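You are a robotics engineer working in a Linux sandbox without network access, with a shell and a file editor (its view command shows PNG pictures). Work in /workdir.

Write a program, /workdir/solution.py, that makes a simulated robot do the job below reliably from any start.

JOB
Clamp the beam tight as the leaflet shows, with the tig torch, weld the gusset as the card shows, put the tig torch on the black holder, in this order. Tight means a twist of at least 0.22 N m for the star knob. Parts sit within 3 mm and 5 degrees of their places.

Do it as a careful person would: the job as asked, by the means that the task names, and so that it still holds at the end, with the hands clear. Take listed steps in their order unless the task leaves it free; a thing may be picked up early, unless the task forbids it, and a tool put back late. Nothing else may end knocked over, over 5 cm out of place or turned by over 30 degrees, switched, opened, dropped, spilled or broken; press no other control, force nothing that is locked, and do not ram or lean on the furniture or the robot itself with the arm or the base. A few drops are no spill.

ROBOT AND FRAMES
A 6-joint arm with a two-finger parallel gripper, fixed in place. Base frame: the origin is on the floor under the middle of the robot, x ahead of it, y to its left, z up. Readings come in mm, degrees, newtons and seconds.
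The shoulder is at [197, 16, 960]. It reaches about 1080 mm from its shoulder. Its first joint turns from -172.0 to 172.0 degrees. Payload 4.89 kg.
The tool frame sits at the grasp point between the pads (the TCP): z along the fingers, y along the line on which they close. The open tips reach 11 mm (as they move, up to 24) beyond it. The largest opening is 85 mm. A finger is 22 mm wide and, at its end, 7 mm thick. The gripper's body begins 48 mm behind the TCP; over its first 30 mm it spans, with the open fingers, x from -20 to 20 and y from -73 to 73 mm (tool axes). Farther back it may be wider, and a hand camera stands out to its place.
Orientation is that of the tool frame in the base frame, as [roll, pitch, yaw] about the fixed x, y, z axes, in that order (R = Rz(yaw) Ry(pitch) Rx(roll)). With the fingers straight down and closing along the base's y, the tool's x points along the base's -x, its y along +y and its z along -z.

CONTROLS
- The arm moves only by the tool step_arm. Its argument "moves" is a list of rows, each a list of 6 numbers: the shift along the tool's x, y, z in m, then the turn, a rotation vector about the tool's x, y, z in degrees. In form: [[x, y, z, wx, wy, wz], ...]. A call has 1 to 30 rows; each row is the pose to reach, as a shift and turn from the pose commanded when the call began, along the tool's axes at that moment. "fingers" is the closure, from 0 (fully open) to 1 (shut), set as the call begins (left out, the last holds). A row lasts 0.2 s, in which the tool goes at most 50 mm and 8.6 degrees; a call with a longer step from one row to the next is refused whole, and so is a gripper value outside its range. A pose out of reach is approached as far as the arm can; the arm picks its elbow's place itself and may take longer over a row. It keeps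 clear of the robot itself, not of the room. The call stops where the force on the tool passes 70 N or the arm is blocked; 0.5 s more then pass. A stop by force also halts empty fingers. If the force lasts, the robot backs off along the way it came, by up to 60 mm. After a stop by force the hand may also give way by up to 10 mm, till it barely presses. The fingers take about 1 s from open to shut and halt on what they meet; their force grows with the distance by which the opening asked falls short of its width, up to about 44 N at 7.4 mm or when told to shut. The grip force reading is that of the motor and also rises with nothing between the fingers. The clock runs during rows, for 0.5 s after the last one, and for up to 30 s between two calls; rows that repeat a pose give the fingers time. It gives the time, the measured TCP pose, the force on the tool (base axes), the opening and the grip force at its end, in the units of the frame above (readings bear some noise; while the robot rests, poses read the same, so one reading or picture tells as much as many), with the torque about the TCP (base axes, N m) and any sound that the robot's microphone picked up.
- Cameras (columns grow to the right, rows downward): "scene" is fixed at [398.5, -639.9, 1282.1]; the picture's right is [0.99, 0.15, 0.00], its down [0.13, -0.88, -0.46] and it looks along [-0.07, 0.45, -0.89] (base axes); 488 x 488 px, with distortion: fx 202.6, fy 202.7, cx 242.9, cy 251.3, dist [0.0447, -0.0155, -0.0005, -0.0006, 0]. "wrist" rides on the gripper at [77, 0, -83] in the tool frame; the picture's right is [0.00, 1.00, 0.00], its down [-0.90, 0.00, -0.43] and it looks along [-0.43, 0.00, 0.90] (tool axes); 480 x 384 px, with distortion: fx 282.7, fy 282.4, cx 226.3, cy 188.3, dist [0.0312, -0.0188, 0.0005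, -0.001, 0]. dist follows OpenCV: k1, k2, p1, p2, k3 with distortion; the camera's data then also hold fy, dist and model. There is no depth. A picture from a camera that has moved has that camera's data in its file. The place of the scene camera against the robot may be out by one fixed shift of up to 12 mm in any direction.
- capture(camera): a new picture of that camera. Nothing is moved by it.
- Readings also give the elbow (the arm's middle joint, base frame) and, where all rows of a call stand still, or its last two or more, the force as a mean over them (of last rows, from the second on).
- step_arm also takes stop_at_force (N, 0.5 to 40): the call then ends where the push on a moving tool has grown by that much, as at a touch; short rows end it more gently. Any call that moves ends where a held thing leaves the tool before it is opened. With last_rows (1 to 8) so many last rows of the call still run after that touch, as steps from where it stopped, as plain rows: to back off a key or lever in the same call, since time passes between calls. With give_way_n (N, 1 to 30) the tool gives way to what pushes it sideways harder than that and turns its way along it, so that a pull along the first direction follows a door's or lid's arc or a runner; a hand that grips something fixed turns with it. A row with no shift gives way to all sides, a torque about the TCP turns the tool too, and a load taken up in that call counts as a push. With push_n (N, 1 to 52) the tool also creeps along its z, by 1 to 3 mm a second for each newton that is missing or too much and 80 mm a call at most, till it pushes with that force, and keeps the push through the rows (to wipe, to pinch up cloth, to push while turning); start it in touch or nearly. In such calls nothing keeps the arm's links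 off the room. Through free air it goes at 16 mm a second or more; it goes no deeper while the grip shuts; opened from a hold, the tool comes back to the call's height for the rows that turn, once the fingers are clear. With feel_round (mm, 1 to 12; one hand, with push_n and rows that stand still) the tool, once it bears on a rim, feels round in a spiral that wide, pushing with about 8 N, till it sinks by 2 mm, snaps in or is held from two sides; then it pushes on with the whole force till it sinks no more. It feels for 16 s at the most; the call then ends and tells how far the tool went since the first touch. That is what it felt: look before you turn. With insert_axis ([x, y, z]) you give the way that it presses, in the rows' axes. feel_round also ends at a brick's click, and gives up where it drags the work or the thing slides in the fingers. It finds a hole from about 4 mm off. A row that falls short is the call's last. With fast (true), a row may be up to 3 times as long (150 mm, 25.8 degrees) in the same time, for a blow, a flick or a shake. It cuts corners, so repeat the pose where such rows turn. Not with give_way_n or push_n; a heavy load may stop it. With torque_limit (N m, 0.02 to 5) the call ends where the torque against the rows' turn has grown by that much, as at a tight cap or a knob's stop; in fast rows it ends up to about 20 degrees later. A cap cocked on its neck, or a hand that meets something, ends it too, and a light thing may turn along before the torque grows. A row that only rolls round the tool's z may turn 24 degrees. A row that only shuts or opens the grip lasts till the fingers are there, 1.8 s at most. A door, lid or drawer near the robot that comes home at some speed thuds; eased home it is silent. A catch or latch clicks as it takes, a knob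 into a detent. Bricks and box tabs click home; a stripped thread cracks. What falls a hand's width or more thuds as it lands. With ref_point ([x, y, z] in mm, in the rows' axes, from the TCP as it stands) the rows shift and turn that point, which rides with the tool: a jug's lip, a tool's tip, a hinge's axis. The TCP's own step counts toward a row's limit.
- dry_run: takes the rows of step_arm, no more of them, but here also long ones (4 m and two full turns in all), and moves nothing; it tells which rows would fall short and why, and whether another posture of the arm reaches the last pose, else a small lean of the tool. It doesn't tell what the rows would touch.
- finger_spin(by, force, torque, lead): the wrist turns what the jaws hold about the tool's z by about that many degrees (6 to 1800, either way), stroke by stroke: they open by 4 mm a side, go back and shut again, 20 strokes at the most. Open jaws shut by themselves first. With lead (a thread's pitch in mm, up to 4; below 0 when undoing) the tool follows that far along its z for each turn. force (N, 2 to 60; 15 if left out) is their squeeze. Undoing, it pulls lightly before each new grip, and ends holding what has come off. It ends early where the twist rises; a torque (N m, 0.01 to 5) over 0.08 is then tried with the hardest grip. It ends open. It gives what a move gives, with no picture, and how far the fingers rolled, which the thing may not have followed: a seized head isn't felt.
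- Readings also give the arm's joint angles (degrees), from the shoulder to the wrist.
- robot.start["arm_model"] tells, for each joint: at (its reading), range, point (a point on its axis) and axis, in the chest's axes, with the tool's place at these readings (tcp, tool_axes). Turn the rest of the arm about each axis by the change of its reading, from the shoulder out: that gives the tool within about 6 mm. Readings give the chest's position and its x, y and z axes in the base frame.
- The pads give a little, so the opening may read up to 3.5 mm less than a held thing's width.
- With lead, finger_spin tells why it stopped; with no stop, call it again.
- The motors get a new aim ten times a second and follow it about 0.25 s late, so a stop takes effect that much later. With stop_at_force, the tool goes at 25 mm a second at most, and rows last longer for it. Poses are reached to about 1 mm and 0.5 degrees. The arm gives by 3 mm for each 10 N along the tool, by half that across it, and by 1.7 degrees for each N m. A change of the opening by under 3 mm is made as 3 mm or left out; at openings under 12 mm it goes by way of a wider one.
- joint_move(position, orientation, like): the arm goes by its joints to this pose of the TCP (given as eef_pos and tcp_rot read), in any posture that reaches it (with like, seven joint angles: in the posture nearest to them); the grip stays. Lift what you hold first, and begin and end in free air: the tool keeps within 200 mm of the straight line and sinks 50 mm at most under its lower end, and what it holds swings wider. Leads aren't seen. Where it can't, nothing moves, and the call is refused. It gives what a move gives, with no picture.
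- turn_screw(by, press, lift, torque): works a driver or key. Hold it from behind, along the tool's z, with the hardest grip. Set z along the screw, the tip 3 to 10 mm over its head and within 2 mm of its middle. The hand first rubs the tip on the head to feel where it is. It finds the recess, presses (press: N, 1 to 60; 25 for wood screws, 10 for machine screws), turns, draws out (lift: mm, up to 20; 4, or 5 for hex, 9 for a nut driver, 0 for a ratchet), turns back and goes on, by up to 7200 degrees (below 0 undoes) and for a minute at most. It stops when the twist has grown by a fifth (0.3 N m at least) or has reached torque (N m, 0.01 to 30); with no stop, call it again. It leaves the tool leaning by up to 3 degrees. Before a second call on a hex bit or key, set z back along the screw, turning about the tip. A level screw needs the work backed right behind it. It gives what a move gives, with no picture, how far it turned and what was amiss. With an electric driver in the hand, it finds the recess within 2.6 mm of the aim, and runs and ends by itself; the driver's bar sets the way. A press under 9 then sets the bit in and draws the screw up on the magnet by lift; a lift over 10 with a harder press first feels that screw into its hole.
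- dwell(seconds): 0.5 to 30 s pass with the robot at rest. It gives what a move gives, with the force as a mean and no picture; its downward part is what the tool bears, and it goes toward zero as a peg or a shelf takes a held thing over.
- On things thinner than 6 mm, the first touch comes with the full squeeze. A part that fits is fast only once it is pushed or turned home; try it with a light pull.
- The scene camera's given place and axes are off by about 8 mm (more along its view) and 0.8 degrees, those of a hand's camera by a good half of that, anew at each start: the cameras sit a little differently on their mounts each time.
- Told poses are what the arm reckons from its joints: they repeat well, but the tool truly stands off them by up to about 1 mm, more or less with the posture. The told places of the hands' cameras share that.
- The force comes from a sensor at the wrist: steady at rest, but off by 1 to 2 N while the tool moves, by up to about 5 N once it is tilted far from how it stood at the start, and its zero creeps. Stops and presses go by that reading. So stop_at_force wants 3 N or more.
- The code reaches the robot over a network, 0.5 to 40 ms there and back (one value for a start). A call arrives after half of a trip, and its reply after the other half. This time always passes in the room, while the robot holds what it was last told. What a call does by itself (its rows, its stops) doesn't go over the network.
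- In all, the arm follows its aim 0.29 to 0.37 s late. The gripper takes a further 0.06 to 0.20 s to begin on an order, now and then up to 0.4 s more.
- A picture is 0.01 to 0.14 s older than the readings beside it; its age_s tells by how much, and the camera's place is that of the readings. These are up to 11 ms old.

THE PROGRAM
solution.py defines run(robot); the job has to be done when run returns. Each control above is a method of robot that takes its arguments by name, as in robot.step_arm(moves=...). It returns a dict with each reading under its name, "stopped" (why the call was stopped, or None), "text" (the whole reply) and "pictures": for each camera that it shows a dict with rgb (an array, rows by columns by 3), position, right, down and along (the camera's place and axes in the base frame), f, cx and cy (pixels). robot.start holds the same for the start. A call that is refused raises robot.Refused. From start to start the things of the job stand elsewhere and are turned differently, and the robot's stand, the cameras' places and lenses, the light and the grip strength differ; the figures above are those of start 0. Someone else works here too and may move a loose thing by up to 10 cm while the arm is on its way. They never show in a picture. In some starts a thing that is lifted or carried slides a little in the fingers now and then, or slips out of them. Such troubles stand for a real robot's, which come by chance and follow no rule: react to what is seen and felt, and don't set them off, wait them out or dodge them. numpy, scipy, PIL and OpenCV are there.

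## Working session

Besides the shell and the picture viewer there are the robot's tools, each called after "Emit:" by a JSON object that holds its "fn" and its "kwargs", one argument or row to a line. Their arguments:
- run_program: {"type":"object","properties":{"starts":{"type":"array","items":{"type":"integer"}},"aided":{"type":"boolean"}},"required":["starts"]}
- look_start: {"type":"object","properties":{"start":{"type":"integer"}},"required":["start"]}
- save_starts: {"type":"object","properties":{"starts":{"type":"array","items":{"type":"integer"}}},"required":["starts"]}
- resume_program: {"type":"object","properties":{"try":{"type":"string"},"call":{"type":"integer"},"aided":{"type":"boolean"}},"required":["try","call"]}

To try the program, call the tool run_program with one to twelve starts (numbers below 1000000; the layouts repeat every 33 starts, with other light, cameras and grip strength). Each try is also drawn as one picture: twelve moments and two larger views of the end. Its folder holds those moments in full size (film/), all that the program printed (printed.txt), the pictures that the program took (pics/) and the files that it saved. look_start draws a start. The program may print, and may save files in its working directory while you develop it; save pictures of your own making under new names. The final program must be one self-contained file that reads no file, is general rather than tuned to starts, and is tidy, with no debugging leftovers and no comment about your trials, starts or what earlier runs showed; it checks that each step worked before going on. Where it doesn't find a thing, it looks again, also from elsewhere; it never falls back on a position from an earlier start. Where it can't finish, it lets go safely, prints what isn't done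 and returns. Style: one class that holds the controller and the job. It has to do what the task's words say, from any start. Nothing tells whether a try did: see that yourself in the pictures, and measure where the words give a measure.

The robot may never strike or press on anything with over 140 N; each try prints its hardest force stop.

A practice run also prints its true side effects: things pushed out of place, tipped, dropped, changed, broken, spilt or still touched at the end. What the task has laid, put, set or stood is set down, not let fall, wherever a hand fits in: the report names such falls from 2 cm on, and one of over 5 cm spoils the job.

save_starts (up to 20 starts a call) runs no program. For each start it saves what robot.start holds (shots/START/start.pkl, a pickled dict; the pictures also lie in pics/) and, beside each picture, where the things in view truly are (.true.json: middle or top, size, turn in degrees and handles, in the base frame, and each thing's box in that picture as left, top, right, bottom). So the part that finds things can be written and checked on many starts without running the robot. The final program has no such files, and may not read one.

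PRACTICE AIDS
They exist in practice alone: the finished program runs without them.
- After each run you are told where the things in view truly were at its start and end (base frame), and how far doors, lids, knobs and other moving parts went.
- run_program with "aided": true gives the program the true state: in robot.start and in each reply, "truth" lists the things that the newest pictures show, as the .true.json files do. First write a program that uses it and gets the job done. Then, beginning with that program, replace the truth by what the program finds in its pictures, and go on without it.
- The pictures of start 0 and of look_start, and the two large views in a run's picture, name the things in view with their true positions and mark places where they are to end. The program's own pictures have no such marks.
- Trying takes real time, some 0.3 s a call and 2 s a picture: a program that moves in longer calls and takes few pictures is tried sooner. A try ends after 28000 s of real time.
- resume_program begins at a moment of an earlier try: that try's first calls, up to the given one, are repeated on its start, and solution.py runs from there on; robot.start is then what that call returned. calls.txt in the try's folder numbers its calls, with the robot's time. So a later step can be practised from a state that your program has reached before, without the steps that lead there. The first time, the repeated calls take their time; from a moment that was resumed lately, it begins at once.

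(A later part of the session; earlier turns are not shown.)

```bash
cd /workdir; sed -n 1400,1925p solution.py
```

```text
        """How tight it is for the hand to come down round a part, and the opening for it; None if it can't."""
        if any(self.joints(shift(z=z) @ tool) is None for z in (-4, 0, 52)):
            return None
        options = []
        for gap in gaps:
            opening = min(max(width + 2 * gap, 14), FULL_OPENING)
            room = self.room(tool, opening, shapes)
            if room < least - 1.2 - gaps[0]:
                break
            if room > least and hand_clearance(tool, opening, [part]) > 1.2:
                room = min(room, self.headroom(tool, opening, shapes))
                if room > least:
                    options.append((0.6 * max(4.5 - room, 0) + 0.25 * (gaps[0] - gap), opening))
            if options and options[-1][0] < 0.01:
                break
        setbacks = sum((apart(tool, pose) < (20, 15)).all() for pose in self.setbacks)
        return min(((cost + 2 * setbacks, opening) for cost, opening in options), default=None)

    def taking(self, part, grip, shapes):
        """How tight it is to take a part with a grip, and the opening for it; None if it can't be done."""
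        if not hasattr(grip, "taking"):
            gaps, least = ((7, 4.5, 2.5, 1.5), -4) if part.wedged else ((7, 4.5, 2.5), 1.2)
            grip.taking = self.fit_cost(grip.tool, grip.span, gaps, part.body, shapes, least)
            if grip.skew and grip.taking and overlap(thing(part.kind, grip.tool @ grip.hold), shapes) > 0:
                grip.taking = None
        return grip.taking

    def plan(self, part, options, places, shapes, parking=False):
        """The best of the grips that takes a part to one of the places, or None. parking: it isn't to stay there."""
        best, known, most_tilt = None, {}, 65 if parking else 3 if part.kind is KNOBS else 60
        for grip in options:
            if best and grip.cost + 0.4 >= best.cost:
                break
            ends = [(place, place @ inv(grip.hold)) for place in places]
            ends = [(place, tool) for place, tool in ends if tool[2, 2] < 0 and tilt(tool) < most_tilt]
            if not ends or not self.taking(part, grip, shapes):
                continue
            start = self.joints(grip.tool)
            roll = 0 if start is None else start[5]
            for place, tool in ends:
                q = self.joints(tool)
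                if q is None:
                    continue
                rolling = abs(roll) + abs(q[5]) + abs(q[5] - roll)
                cost = grip.cost + grip.taking[0] + (tilt(tool) / 30) ** 2 + rolling / 900
                if best and cost >= best.cost:
                    continue
                key = tool.round(1).tobytes()
                if key not in known:
                    known[key] = self.fit_cost(tool, grip.width, (4, 2.5), placed(part.kind.shape, place), shapes)
                if known[key] and (not best or cost + known[key][0] < best.cost):
                    best = Record(part=part, grip=grip, opening=grip.taking[1], place=place, release=known[key][1],
                                  cost=cost + known[key][0], parking=parking)
        return best

    def plan_seating(self, part, place, shapes, most_grips=None):
        """A plan that takes a part straight to its place, or None."""
        return self.plan(part, islice(grips(part), most_grips), [place @ t for t in part.kind.turns], shapes)

    def free_spots(self, part, rest):
        """The poses in which a part could be laid on the open bench, the handiest first.

        A part that has yet to be righted needs more room round it.
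        """
        shapes, shoulder, middle = self.obstacles(but=part), apply(inv(self.frame), SHOULDER), middle_of(part)
        spots = level_grid(-210, 160, -460, 560, BENCH, 30).reshape(-1, 3)
        far = np.linalg.norm((spots - shoulder)[:, :2], axis=1)
        effort = np.linalg.norm(spots - middle, axis=1) + 6 * np.maximum(np.abs(far - 660) - 170, 0)
        if fallen(rest):
            effort -= [6 * clearance(spot[None] + 8 * UP, shapes, 70) for spot in spots]
        for spot in spots[np.argsort(effort)]:
            if clearance(spot[None] + 8 * UP, shapes, 20) < 25:
                continue
            for yaw in sorted(range(-180, 180, 30), key=abs):
                laid = thing(part.kind, flat(*spot, yaw) @ rest)
                if edge_room(laid) > (40 if fallen(part.pose) else 12) and overlap(laid, shapes) < -20:
                    yield laid.pose

    def parkings(self, part, rest, shapes):
        """The plans that lay a part on the open bench in one way, the handiest first."""
        def suits(grip):
            tool = rest @ inv(grip.hold)
            return (tool[2, 2] < -0.43 and apply(tool, hand_points(grip.width + 5))[:, 2].min() > 1.5
                    and self.taking(part, grip, shapes))

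        skews = (0,) if part.kind is PINS and not fallen(part.pose) or part.kind.long else (0, -15, 15, -30, 30)
        options = list(islice(filter(suits, grips(part, skews, 2.5)), 20))
        spots = islice(self.free_spots(part, rest), 150 if options else 0)
        return filter(None, (self.plan(part, options, [place], shapes, parking=True) for place in spots))

    def plan_righting(self, part, shapes):
        """A plan that lays a fallen part down nearer to upright, or None."""
        if part.kind.props and tilt(part.pose) > 45:
            others = [t.body for t in self.things(but=part)]
            props = [pose for pose in part.kind.props if overlap(thing(part.kind, pose), others) < -12]
            return self.plan(part, grips(part), props, shapes, parking=True)
        return next((plan for rest in landings(part)[:-1] for plan in self.parkings(part, rest, shapes)), None)

    def plan_parking(self, part, suits):
        """A plan that rights a part or else lays it elsewhere on the open bench, where that suits; or None."""
        shapes = self.obstacles(but=part)
        plans = (plan for plan in self.parkings(part, landings(part)[-1], shapes)
                 if apart(plan.place, part.pose)[0] > 40 and suits(thing(part.kind, plan.place), shapes))
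        return self.plan_righting(part, shapes) or next(plans, None)

    def pressings(self, part, yaw, shapes):
        """The poses in which the shut fingertips can press on a part, each with how tight it is, best first."""
        height = np.vstack(part.body.corners)[:, 2].max()
        for along in (0, 22, -22) if part.kind.reach > 40 else (0,):
            top = flat(*middle_of(part)[:2], height, yaw) @ shift(y=along)
            tools = [top @ hand(0, 0, 0, heading, lean) @ shift(11 * np.sign(lean), 0, -tip_depth(0))
                     for lean in (0, 10, -10, 20, -20, 30, -30, 40, -40) for heading in range(0, 360, 30)]
            rooms = [min(self.room(tool, 0, shapes), self.headroom(tool, 0, shapes)) for tool in tools]
            options = [((tilt(t) / 30) ** 2 + 0.6 * max(8 - room, 0), t) for t, room in zip(tools, rooms) if room > 3]
            if options:
                return sorted(options, key=lambda option: option[0])
        return []

    def plan_drag(self, part, onward_from):
        """A plan that slides a part under the shut fingertips to where there is a good plan onward, or None."""
        if part.kind in (PINS, TORCHES) or np.abs(part.pose[2, :3]).max() < 0.985:
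            return None
        shapes, yaw, best = self.obstacles(but=part), yaw_of(part.pose @ turn(z=90)) - 90, None
        tools = self.pressings(part, yaw, shapes)
        angles = (yaw, yaw + 180, *range(0, 360 * (not part.kind.long), 30))
        ways, brink = [Record(way=turn(z=a)[:3, 1], brush=0) for a in angles], min(12, edge_room(part) - 0.5)
        for distance in range(20, 341 if part.kind.long else 201, 20):
            effort = 2.5 + distance / 100
            if not tools or best and best.cost < effort + tools[0][0] + 0.5:
                break
            for move in ways:
                move.step = shift(*move.way * distance)
                move.part = thing(part.kind, move.step @ part.pose)
                move.brush = max(move.brush, overlap(move.part, shapes) + 2)
            ways = [move for move in ways if move.brush < 2.5 and edge_room(move.part) > brink]
            for move in ways:
                onward = onward_from(move.part, shapes)
                for tightness, tool in tools if onward else ():
                    cost, end = effort + move.brush + tightness + onward.cost, move.step @ tool
                    if best and cost >= best.cost:
                        break
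                    rooms = (self.room(pose, 0, shapes) for pose in line(tool, end, 10))
                    if self.headroom(end, 0, shapes) > 3 and all(room > 3 for room in rooms):
                        best = Record(part=part, grip=None, start=tool, end=end, place=move.part.pose, cost=cost)
        return best

    def plan_toward(self, place, parts):
        """A plan that seats one of these parts or, where that is tight or can't be done, one that eases it."""
        parts = sorted(parts, key=lambda t: (fallen(t.pose), not t.measured, apart(t.pose, place)[0]))
        of_kind = parts[0].kind

        def leads_on(laid, shapes):
            return self.plan_seating(laid, place, shapes) or self.plan_righting(laid, shapes)

        def leads_on_easily(laid, shapes):
            return leads_on(laid, shapes) if fallen(laid.pose) else self.plan_seating(laid, place, shapes, 30)

        def gap(other):
            return clearance(apply(other.pose, other.kind.inner), [part.body for part in parts], 40) + 40

        plans = []
        for plan in filter(None, (self.plan_seating(part, place, self.obstacles(but=part)) for part in parts)):
            plans.append(plan)
            if plan.cost < 1.5 or plan.part.measured:
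                break
        if not plans:
            plans += islice(filter(None, (self.plan_parking(part, leads_on) for part in parts)), 1)
        if not plans or min(p.cost for p in plans) > 4.5 and not of_kind.long:
            plans += islice(filter(None, (self.plan_drag(part, leads_on_easily) for part in parts)), 1)
        if not plans:
            neighbours = sorted((t for t in self.loose if t.kind not in (of_kind, TORCHES) and gap(t) < 55), key=gap)
            plans += islice(filter(None, (self.plan_parking(t, lambda laid, _: gap(laid) > 65) for t in neighbours)), 1)
        return min(plans, key=lambda p: p.cost, default=None)

    def next_move(self, of_kind, place):
        """The next plan toward filling a place. Whatever lies loose on the jig is dealt with first."""
        for stray in filter(on_jig, self.loose):
            wanted = stray.kind is of_kind
            plan = self.plan_toward(place, [stray]) if wanted else self.plan_parking(stray, lambda *_: True)
            if plan:
                return plan
        return self.plan_toward(place, [t for t in self.loose if t.kind is of_kind])

    # ---- handling

    def dropped(self):
        """Tells whether the load has left the fingers, and if so finds it again."""
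        if not self.load:
            return False
        if abs(self.reply["width"] - self.load.width) < 5 and "left the tool" not in self.reply["text"]:
            return False
        of_kind, pose, self.load = self.load.kind, self.tool() @ self.load.hold, None
        print(f"The {of_kind.name} slipped out of the fingers.")
        self.opening = self.reply["width"]
        self.rise(HOVER)
        falling = (thing(of_kind, shift(z=-3 * k) @ pose, upset=True) for k in range(300))
        landed = (t for t in falling if lowest(of_kind.shape, t.pose) < BENCH + 2 or overlap(t, self.obstacles()) > 0)
        self.loose.append(next(landed))
        self.locate(self.loose[-1])
        return True

    def take(self, plan):
        """Takes a part up, after a last look at it. If that fails, it is located anew."""
        part, grip = plan.part, plan.grip
        if not self.travel(withdrawn(grip.tool, HOVER), plan.opening):
            self.setbacks.append(grip.tool)
            return False
        fit = self.sight(part, leeway(part.kind, part.pose))
        distance, angle = apart(fit.pose, part.pose)
        still_there = fit.sure and distance < 3.5 and angle * part.kind.reach < 250
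        if still_there or part.measured > 1:
            follow = still_there and not (part.kind.long or fallen(part.pose))
            tool = fit.pose @ inv(part.pose) @ grip.tool if follow else grip.tool
            self.glide(withdrawn(tool, HOVER - 12))
            self.feel(tool, 4, 7)
            if apart(self.tool(), tool)[0] < 3:
                self.fingers(0)
                if abs(self.reply["width"] - grip.width) < 3:
                    x, _, z = (inv(self.tool()) @ tool)[:3, 3]
                    hold = shift(x, 0, z) @ grip.hold
                    self.load = Record(kind=part.kind, hold=hold, width=self.reply["width"])
                    self.load.marks = None if part.kind.long else landmarks(self.look(), part.kind.shape, hold)
                    self.forget(part)
                    self.rise(32, 8)
                    return not self.dropped()
                self.fingers(plan.opening)
            self.setbacks.append(tool)
            self.rise(HOVER)
        self.locate(part)
        return False

    def drag(self, plan):
        """Presses on a part with the shut fingertips, slides it along the bench and locates it anew."""
        part = plan.part
        if self.travel(shift(z=HOVER) @ plan.start, 0):
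            self.glide(shift(z=10) @ plan.start)
            self.feel(shift(z=-4) @ plan.start, 2, 4)
            if abs((self.tool() - plan.start)[2, 3]) < 2.5:
                goal = shift(*(plan.end - plan.start)[:3, 3]) @ self.aim
                self.send(line(self.aim, goal, 4), push_n=9, stop_at_force=20)
                self.forget(part)
                part = thing(part.kind, shift(*(self.tool() - plan.start)[:2, 3]) @ part.pose, part.upset)
                self.loose.append(part)
            self.rise(HOVER)
        self.locate(part)

    def stand_up(self, bar):
        """Pushes the foot of a bar that leans on the side of its rack, till it stands on edge."""
        starts = [hand(RACK_SIDE - 44, bar.pose[1, 3], BENCH + 2 + tip_depth(0), heading) for heading in (0, 180)]
        start = next((pose for pose in starts if self.room(pose, 0, self.obstacles(but=bar)) > 2), None)
        if start is not None and self.travel(shift(z=HOVER) @ start, 0):
            if self.feel(start, 4, 5):
                self.feel(shift(x=27) @ start, 2, 20)
                self.glide(shift(x=-8) @ self.aim, 4)
            self.rise(HOVER)

    def sight(self, part, spread):
        """Fits a part to one new picture."""
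        view = self.look()
        view = dimmed(view) if part.kind is PINS and fallen(part.pose) else view
        return examine([view], part.kind, part.pose, spread, self.obstacles(but=part), self.grey)

    def slid(self):
        """Looks whether the load has slid between the pads, and if so allows for it."""
        load = self.load
        slide = slide_in_hand(self.look(), load.marks) if load.marks else None
        if slide is not None:
            load.hold, load.marks.hold = slide @ load.hold, slide @ load.marks.hold
        return slide is not None

    def over(self, place, height):
        """The tool's pose that holds the load at a height above a place."""
        return shift(z=height) @ place @ inv(self.load.hold)

    def height(self, place):
        """How far the load is above a place."""
        return (self.tool() @ self.load.hold)[2, 3] - place[2, 3]

    def lower(self, place, enough):
        """Lowers the load till it bears, giving way to the sides; tells whether it got near enough to its place."""
        goal = self.over(place, -4)
        for _ in range(5):
            before = self.height(place)
            self.feel(goal, 1.5, 6)
            if self.height(place) < enough or self.height(place) > before - 0.6:
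                break
            goal = shift(z=-4 - self.height(place)) @ self.tool()
        return self.height(place) < enough

    def release(self, place, opening, upset):
        """Lets go of the load and draws the hand up. Gives the part as it should lie."""
        part, self.load = thing(self.load.kind, place, upset), None
        self.fingers(max(opening, self.reply["width"]))
        self.rise(HOVER, 8)
        return part

    def put(self, plan):
        """Brings the load to its place and sets it down. Gives the part, or None if it is lost or still held."""
        of_kind, place = self.load.kind, plan.place
        entry = 4 if plan.parking and of_kind is not TORCHES else of_kind.entry
        if not self.travel(self.over(place, entry + 20)):
            return None
        enough = 12 if plan.parking or of_kind is KNOBS else min(entry / 2, 4)
        for x, y in PROBES:
            if self.slid() and self.room(self.over(place, 2), self.opening, self.obstacles()) < 0:
                break
            self.feel(self.over(shift(x, y) @ place, entry + 3), 4, 10)
            down = self.lower(shift(x, y) @ place, enough)
            if self.dropped():
                return None
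            if down or self.height(place) < min(0.55 * entry, 13.5) or plan.parking and of_kind is not TORCHES:
                plan.parking = plan.parking or of_kind is KNOBS and not self.tighten(place)
                return self.release(place, plan.release, plan.parking and plan.part.upset)
            blocked = self.height(place) > entry + 4
            self.rise(entry + 12 if blocked else entry + 3 - self.height(place), 8)
            if blocked:
                break
        self.setbacks.append(self.over(place, 0))
        return None

    def put_aside(self):
        """Lays the load on the open bench, or failing that on what is below it. The torch goes on its holder."""
        if not self.load or self.dropped():
            return
        self.slid()
        part = thing(self.load.kind, self.tool() @ self.load.hold, upset=self.load.kind is not TORCHES)
        grip = Record(tool=self.tool(), hold=self.load.hold, width=self.load.width, cost=0, taking=(0, self.opening))
        spots = chain([TORCH_HOME] * (part.kind is TORCHES),
                      *(islice(self.free_spots(part, rest), 200) for rest in landings(part)[::-1]))
        plans = (self.plan(part, [grip], [shift(z=lift) @ spot], self.obstacles(), parking=True)
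                 for spot in spots for lift in (0, 5, 10))
        for plan in islice(filter(None, plans), 12):
            laid = self.put(plan)
            if not self.load:
                self.loose += [laid] if laid else []
                return
        self.feel(shift(z=-300) @ self.aim, 5, 6)
        self.loose.append(self.release(self.tool() @ self.load.hold, self.load.width + 8, upset=True))

    def tighten(self, place):
        """Runs the held knob down its stud till the twist says that it is tight, and tells whether it did."""
        self.send([self.aim] * 3, push_n=15, feel_round=4)
        upright = self.over(place, self.height(place))
        for _ in range(4):
            self.reply = self.robot.finger_spin(by=1080, force=25, torque=TIGHT, lead=PITCH)
            self.aim = self.tool()
            if "rose to the torque" in (self.reply["stopped"] or ""):
                return True
            drop = self.reply.get("fingers rolled", 0) / 360 * PITCH
            upright = shift(z=-drop) @ about(place[:3, 3], turn(z=yaw_of(self.aim) - yaw_of(upright))) @ upright
            self.glide(upright)
        return False

    def sits(self, part):
        """Looks whether a part that was just let go sits in its place."""
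        if part.kind is KNOBS:
            view = self.look()
            poses = [shift(z=z) @ part.pose @ turn(z=yaw) for z in (0, 3, 6) for yaw in (0, 20, 40)]
            fits = [examine([view], KNOBS, pose, [0.4, 0.4, 2, 0, 0, 10], self.fixed, self.grey) for pose in poses]
            fit = max(fits, key=lambda f: f.support)
            return fit.support > 0.35 and fit.pose[2, 3] < part.pose[2, 3] + 2
        fit = self.sight(part, leeway(part.kind, part.pose))
        if fit.support < 0.45 or (apart(fit.pose, part.pose) > (2.2, 3)).any():
            fit = refined(self.close_views(part, 4), part.kind, part.pose, self.obstacles(), self.grey)
        return fit.support > 0.42 and (apart(fit.pose, part.pose) < (2.6, 4)).all()

    def try_harder(self, of_kind):
        """Where no part of a kind can be taken: measures one anew, or else lets the fingers brush its neighbours."""
        part = min((t for t in self.loose if t.kind is of_kind), key=lambda t: (t.wedged, t.measured))
        if part.wedged:
            raise RuntimeError(f"no {of_kind.name} can be taken")
        if part.measured:
            part.wedged = True
        else:
            self.locate(part)

    def install(self, of_kind, place):
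        """Brings one part of a kind to a place in the jig."""
        for _ in range(30):
            self.account_for(of_kind)
            plan = self.next_move(of_kind, place)
            if plan is None:
                self.try_harder(of_kind)
                continue
            delicate = plan.part.kind.long or plan.part.upset or fallen(plan.part.pose) or plan.cost > 1.5
            if delicate and not plan.part.measured:
                self.locate(plan.part)
                continue
            if plan.grip is None:
                self.drag(plan)
                continue
            part = self.put(plan) if self.take(plan) else None
            self.put_aside()
            if part and not plan.parking and self.sits(part):
                self.seated.append(part)
                return
            if part:
                part.upset = part.upset or not plan.parking
                self.loose.append(part)
                if any(plan.place is pose for pose in BARS.props):
                    self.stand_up(part)
                self.locate(part)
        raise RuntimeError(f"the {of_kind.name} wouldn't go into its place")

    # ---- the job

    def clamp(self):
        """Builds the beam in the leaflet's order, the places farthest from the arm first."""
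        shoulder = inv(self.frame) @ shift(*SHOULDER)
        for of_kind in KIT:
            for place in sorted(of_kind.places, key=lambda p: -apart(p, shoulder)[0]):
                self.install(of_kind, place)

    def plan_welding(self, torch):
        """A grip with which the torch reaches the whole seam and the holder; if it can be, camera toward the head."""
        stations = [torch_at(SEAM_ENDS[0], 0), torch_at(SEAM_ENDS[1], 0), INSPECTION]
        for options in ([g for g in grips(torch) if g.hold[0, 1] > 0.9], grips(torch)):
            options = [g for g in options if all(self.joints(p @ inv(g.hold)) is not None for p in stations)]
            plan = self.plan(torch, options, [TORCH_HOME], self.obstacles(but=torch))
            if plan:
                return plan
        raise RuntimeError("the tig torch can't be taken")

    def seam_brightness(self):
        """How bright the seam is at each of its marks, against the steel beside it."""
        view = self.look()
        strips = [[(SEAM_X + x, y, SEAM_Z) for y in SEAM_MARKS] for x in (-1, 0, 1, -9, 7)]
        light = sample(view.image, project(view, strips)).mean(2)
        return light[:3].mean(0) / light[3:].mean(0)

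    def touch(self, y, inset):
        """Lowers the tip onto the gusset's edge by small steps. Gives the height at which it bears, or None."""
        forces = []
        for height in (16, 13, 10, 8, 6, *range(4, -7, -1)):
            self.send([self.over(torch_at(y, height, inset), 0)] * 4)
            forces.append(self.reply.get("mean force", self.reply["wrist_force"])[2])
            if forces[-1] > np.median(forces) + 1.1:
                return (self.tool() @ self.load.hold @ TORCH_HEAD)[2, 3] - SEAM_Z
        return None

    def run_bead(self, first, last, attempt):
        """Touches the seam, lifts the tip, leads it from first to last and lifts it away.

        Tells whether it did. A torch that seems to have slid in the fingers is at first not used.
        """
        y, inset, wary = min(first + 2.5 + attempt, last - 4), 1.7 + attempt / 4, attempt < 2
        for height in (40, 16):
            if not self.travel(self.over(torch_at(y, height, inset), 0)) or self.slid() and wary:
                return False
        level = self.touch(y, inset)
        rows = []
        if level is not None and not (wary and abs(level) > 3):
            lifted, start, end = (self.over(torch_at(at, level + ARC_GAP), 0) for at in (y - 1, first, last))
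            rows = [lifted] + line(lifted, start, WELD_STEP) + line(start, end, WELD_STEP) + [end]
        away = rows[-1] if rows else self.aim
        self.send(rows + [shift(z=15) @ away, shift(z=30) @ away])
        return not self.dropped() and bool(rows)

    def take_torch(self):
        """Takes the torch from its holder, after laying it there if it is elsewhere. Gives the plan for its return."""
        for _ in range(8):
            self.account_for(TORCHES)
            torch = next(t for t in self.loose if t.kind is TORCHES)
            if not torch.measured:
                self.locate(torch)
            elif (apart(torch.pose, TORCH_HOME) > (5, 8)).any():
                self.install(TORCHES, TORCH_HOME)
                self.loose.append(self.seated.pop())
            else:
                plan = self.plan_welding(torch)
                if self.take(plan):
                    return plan
        raise RuntimeError("the tig torch couldn't be taken")

    def weld(self):
        """Welds the seam, and goes again over any stretch that a picture shows to be bare."""
        plan, before, attempt = None, None, 0
        for _ in range(14):
            plan = plan if self.load else self.take_torch()
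            if not self.travel(self.over(INSPECTION, 0)):
                continue
            brightness = self.seam_brightness()
            before = brightness if before is None else before
            bare = SEAM_MARKS[brightness - before < max(0.15, 0.3 * np.median(brightness - before))]
            if not len(bare):
                return plan
            if attempt == 6:
                break
            if not self.run_bead(max(bare[0] - 6, SEAM_ENDS[0]), min(bare[-1] + 6, SEAM_ENDS[1]), attempt):
                self.put_aside()
            attempt += 1
        raise RuntimeError("the seam couldn't be welded")

    def put_torch_back(self, plan):
        """Lays the torch on its holder, and again if it doesn't sit there."""
        torch = self.put(plan)
        if torch and self.sits(torch):
            self.seated.append(torch)
        else:
            self.loose += [torch] if torch else []
            self.put_aside()
            self.install(TORCHES, TORCH_HOME)

    def let_go(self):
        """Lays down what is held, and lifts the hand clear."""
        self.put_aside()
        self.fingers(FULL_OPENING)
        self.rise(90)

    def run(self):
        steps = ["clamping the beam", "welding the gusset", "putting the tig torch on its holder"]
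        try:
            self.survey(self.calibrate())
            self.clamp()
            steps.pop(0)
            plan = self.weld()
            steps.pop(0)
            self.put_torch_back(plan)
            print("The beam is clamped, the gusset is welded and the tig torch is on its holder.")
        except Exception as trouble:
            print(f"Stopped because {trouble}. Not done: {', '.join(steps)}.")
        self.let_go()


def run(robot):
    WeldJob(robot).run()
```

```bash
cd /workdir; cat mont.py; for s in 200 201 202 203 204 205 206 207 208 209 210 211; do echo "== $s"; cat runs/035_start$s/printed.txt | tail -5; tail -1 runs/035_start$s/calls.txt; done; ls runs/035_start200/film; tail -32 runs/035_start200/calls.txt | cut -c1-200
```

```text
import sys,cv2,numpy as np
def mont(files,out,cols,scale=1.0):
    ims=[cv2.imread(f) for f in files]
    ims=[cv2.resize(i,None,fx=scale,fy=scale,interpolation=cv2.INTER_CUBIC) for i in ims]
    h=max(i.shape[0] for i in ims);w=max(i.shape[1] for i in ims)
    rows=(len(ims)+cols-1)//cols
    M=np.zeros((rows*h,cols*w,3),np.uint8)
    for k,i in enumerate(ims):
        M[k//cols*h:k//cols*h+i.shape[0],k%cols*w:k%cols*w+i.shape[1]]=i
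        cv2.putText(M,files[k][-32:],(k%cols*w+3,k//cols*h+14),0,0.45,(0,255,255),1)
    cv2.imwrite(out,M)
if __name__=='__main__':
    mont(sys.argv[4:],sys.argv[1],int(sys.argv[2]),float(sys.argv[3]))
== 200
The beam is clamped, the gusset is welded and the tig torch is on its holder.
434 1123.2 s step_arm
== 201
The beam is clamped, the gusset is welded and the tig torch is on its holder.
381 992.9 s step_arm
== 202
The gusset slipped out of the fingers.
The beam is clamped, the gusset is welded and the tig torch is on its holder.
539 1320.2 s step_arm
== 203
The beam is clamped, the gusset is welded and the tig torch is on its holder.
386 1001.1 s step_arm
== 204
The beam is clamped, the gusset is welded and the tig torch is on its holder.
416 1076.8 s step_arm
== 205
The beam is clamped, the gusset is welded and the tig torch is on its holder.
371 1000.1 s step_arm
== 206
The beam is clamped, the gusset is welded and the tig torch is on its holder.
389 1040.6 s step_arm
== 207
The pin slipped out of the fingers.
The pin slipped out of the fingers.
The pin slipped out of the fingers.
The beam is clamped, the gusset is welded and the tig torch is on its holder.
508 1294.1 s step_arm
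== 208
The beam is clamped, the gusset is welded and the tig torch is on its holder.
374 1015.5 s step_arm
== 209
The pin slipped out of the fingers.
The square tube slipped out of the fingers.
Stopped because a strap isn't to be found. Not done: clamping the beam, welding the gusset, putting the tig torch on its holder.
718 1429.0 s step_arm
== 210
The beam is clamped, the gusset is welded and the tig torch is on its holder.
381 999.1 s step_arm
== 211
The beam is clamped, the gusset is welded and the tig torch is on its holder.
441 1125.0 s step_arm
00_0s.png
01_38s.png
02_63s.png
03_122s.png
04_174s.png
05_222s.png
06_317s.png
07_394s.png
08_550s.png
09_842s.png
10_1001s.png
11_1123s.png
403 1063.8 s step_arm
404 1067.5 s step_arm
405 1067.5 s capture
406 1069.6 s step_arm
407 1069.6 s capture
408 1071.5 s step_arm
409 1071.5 s capture
410 1073.2 s step_arm
411 1074.7 s step_arm
412 1076.1 s step_arm
413 1077.6 s step_arm
414 1079.0 s step_arm
415 1080.4 s step_arm
416 1081.9 s step_arm
417 1083.3 s step_arm
418 1084.8 s step_arm
419 1086.2 s step_arm
420 1087.7 s step_arm
421 1094.3 s step_arm
422 1100.9 s step_arm
423 1105.4 s step_arm
424 1107.0 s step_arm
425 1107.0 s capture
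426 1110.8 s step_arm
427 1110.8 s capture
428 1112.7 s step_arm
429 1116.8 s step_arm
430 1117.8 s step_arm
431 1119.7 s step_arm
432 1119.7 s capture
433 1121.3 s step_arm
434 1123.2 s step_arm
```

```bash
cd /workdir; cat > ver.py <<'EOF'
import sys,glob,cv2,numpy as np,os
# per run: inspection before / after the weld, final wrist picture, last film moment
rows=[]
for r in sys.argv[1:]:
    pics=sorted(glob.glob(r+'/pics/*_wrist.png'))
    ims=[cv2.imread(p) for p in pics[-6:]]
    film=cv2.imread(sorted(glob.glob(r+'/film/*.png'))[-1])
    after=cv2.imread(pics[-3]); last=cv2.imread(pics[-1])
    a=cv2.resize(after,(560,448),interpolation=cv2.INTER_CUBIC)
    b=cv2.resize(last,(560,448),interpolation=cv2.INTER_CUBIC)
    c=cv2.resize(film,(448,448))
    row=np.hstack([a,b,c]); cv2.putText(row,os.path.basename(r)+' '+os.path.basename(pics[-3]),(5,16),0,0.55,(0,255,255),2)
    rows.append(row)
cv2.imwrite('v/a.png',np.vstack(rows))
EOF
python3 ver.py runs/035_start20{0,1,2,3}
```

```text
(no output)
```

View /workdir/v/a.png

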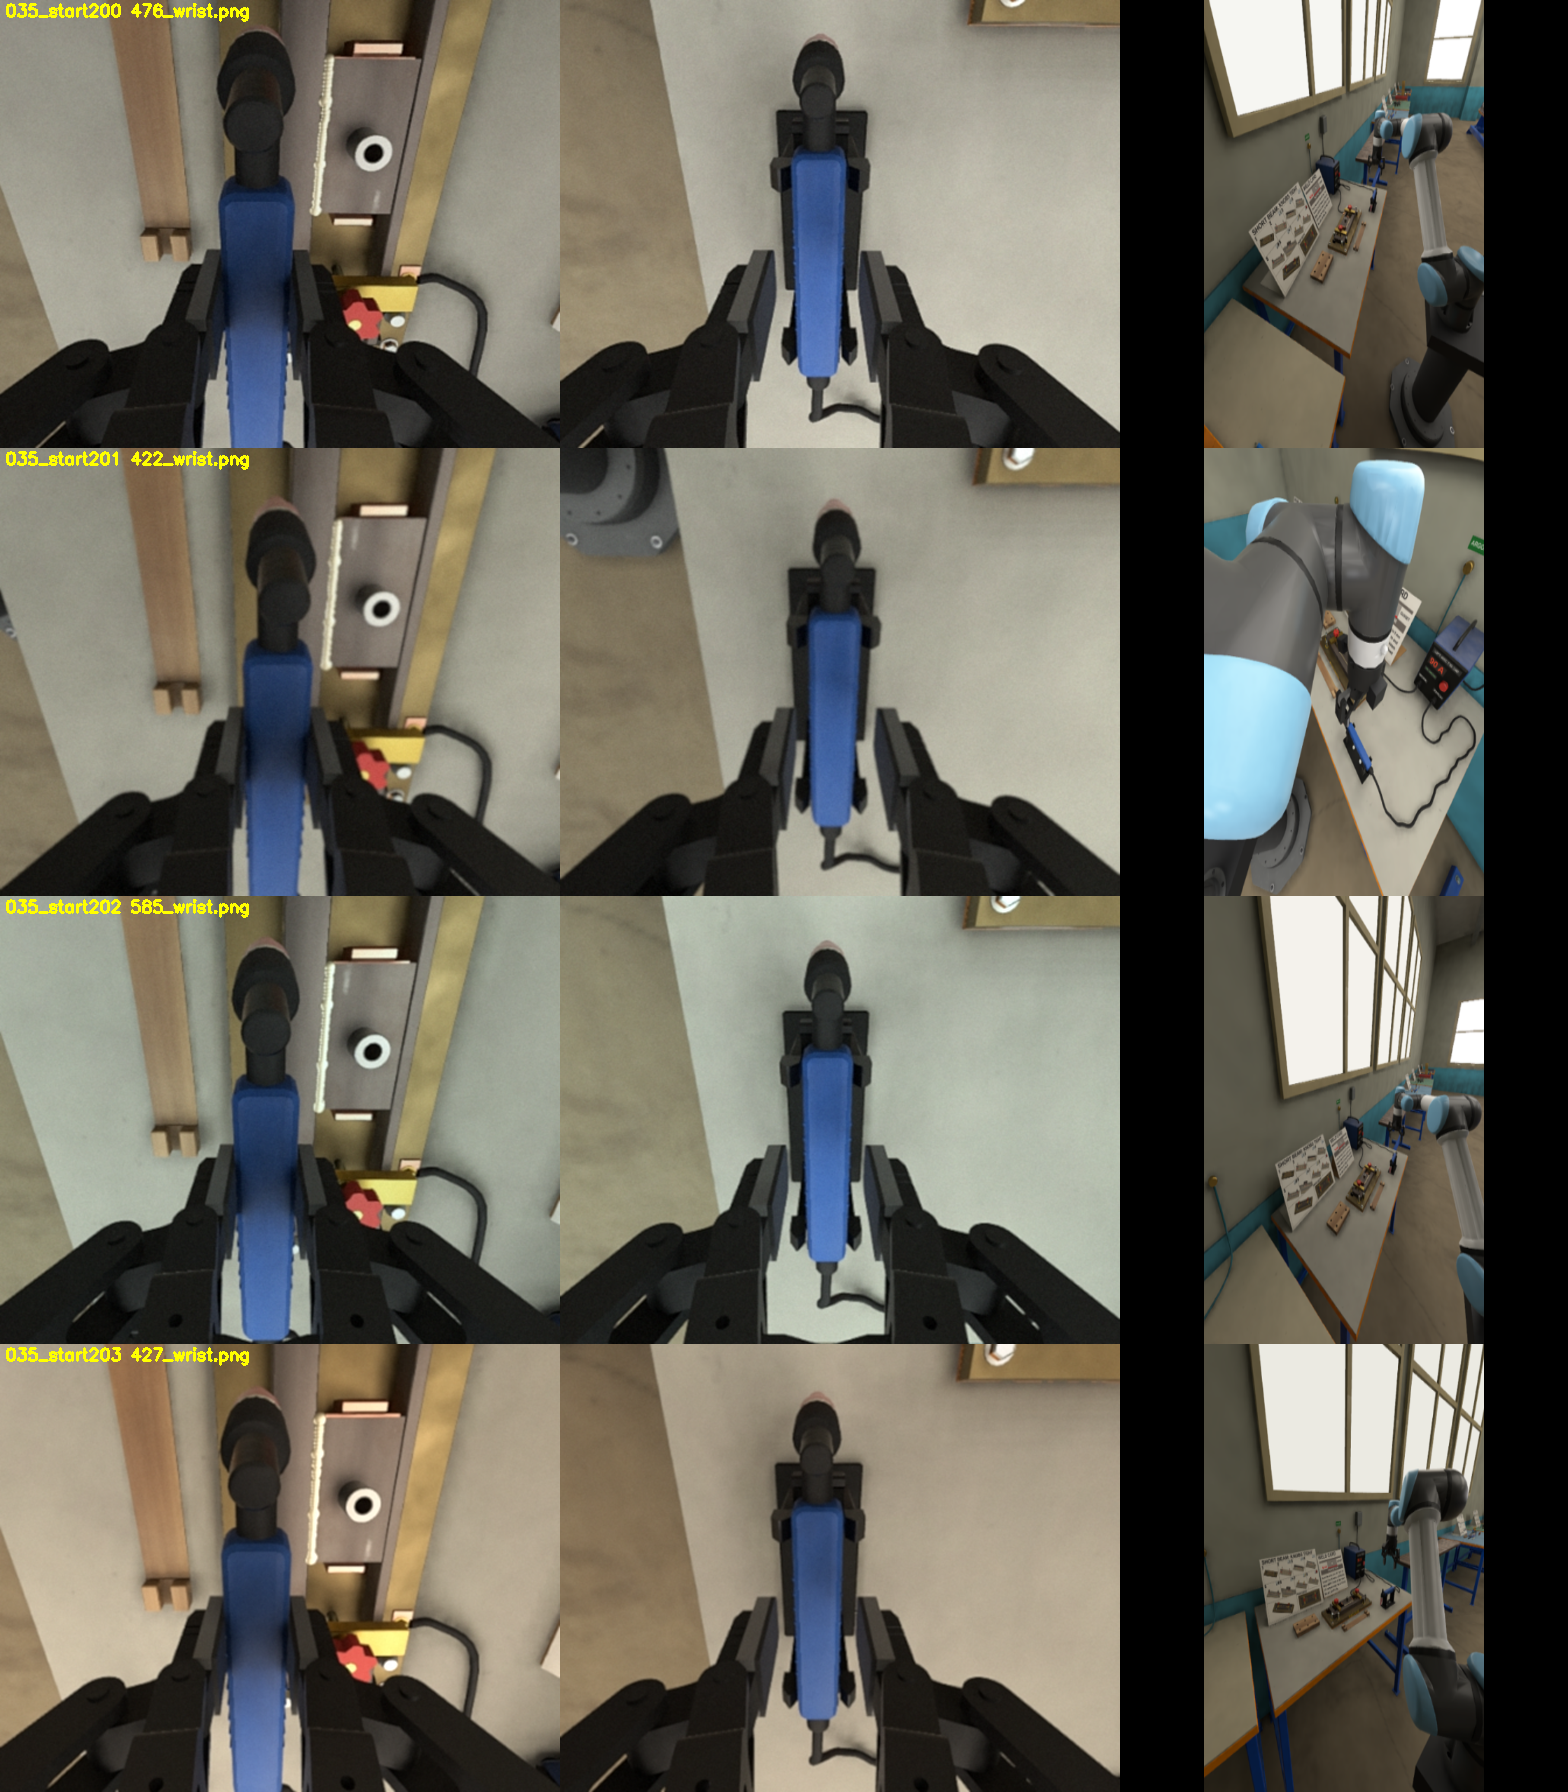

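```bash
cd /workdir; cat > ver.py <<'EOF'
import sys,glob,cv2,numpy as np,os
# per run: inspection after the weld, final wrist picture
cells=[]
for r in sys.argv[1:]:
    pics=sorted(glob.glob(r+'/pics/*_wrist.png'))
    after=cv2.imread(pics[-3]); last=cv2.imread(pics[-1])
    a=cv2.resize(after[10:310,200:440],(320,400),interpolation=cv2.INTER_CUBIC)
    b=cv2.resize(last[:,140:310],(177,400),interpolation=cv2.INTER_CUBIC)
    row=np.hstack([a,b]); cv2.putText(row,os.path.basename(r),(5,16),0,0.55,(0,255,255),2)
    cells.append(row)
while len(cells)%3: cells.append(np.zeros_like(cells[0]))
cv2.imwrite('v/a.png',np.vstack([np.hstack(cells[k:k+3]) for k in range(0,len(cells),3)]))
EOF
python3 ver.py runs/035_start{204,205,206,207,208,210,211}
```

```text
(no output)
```

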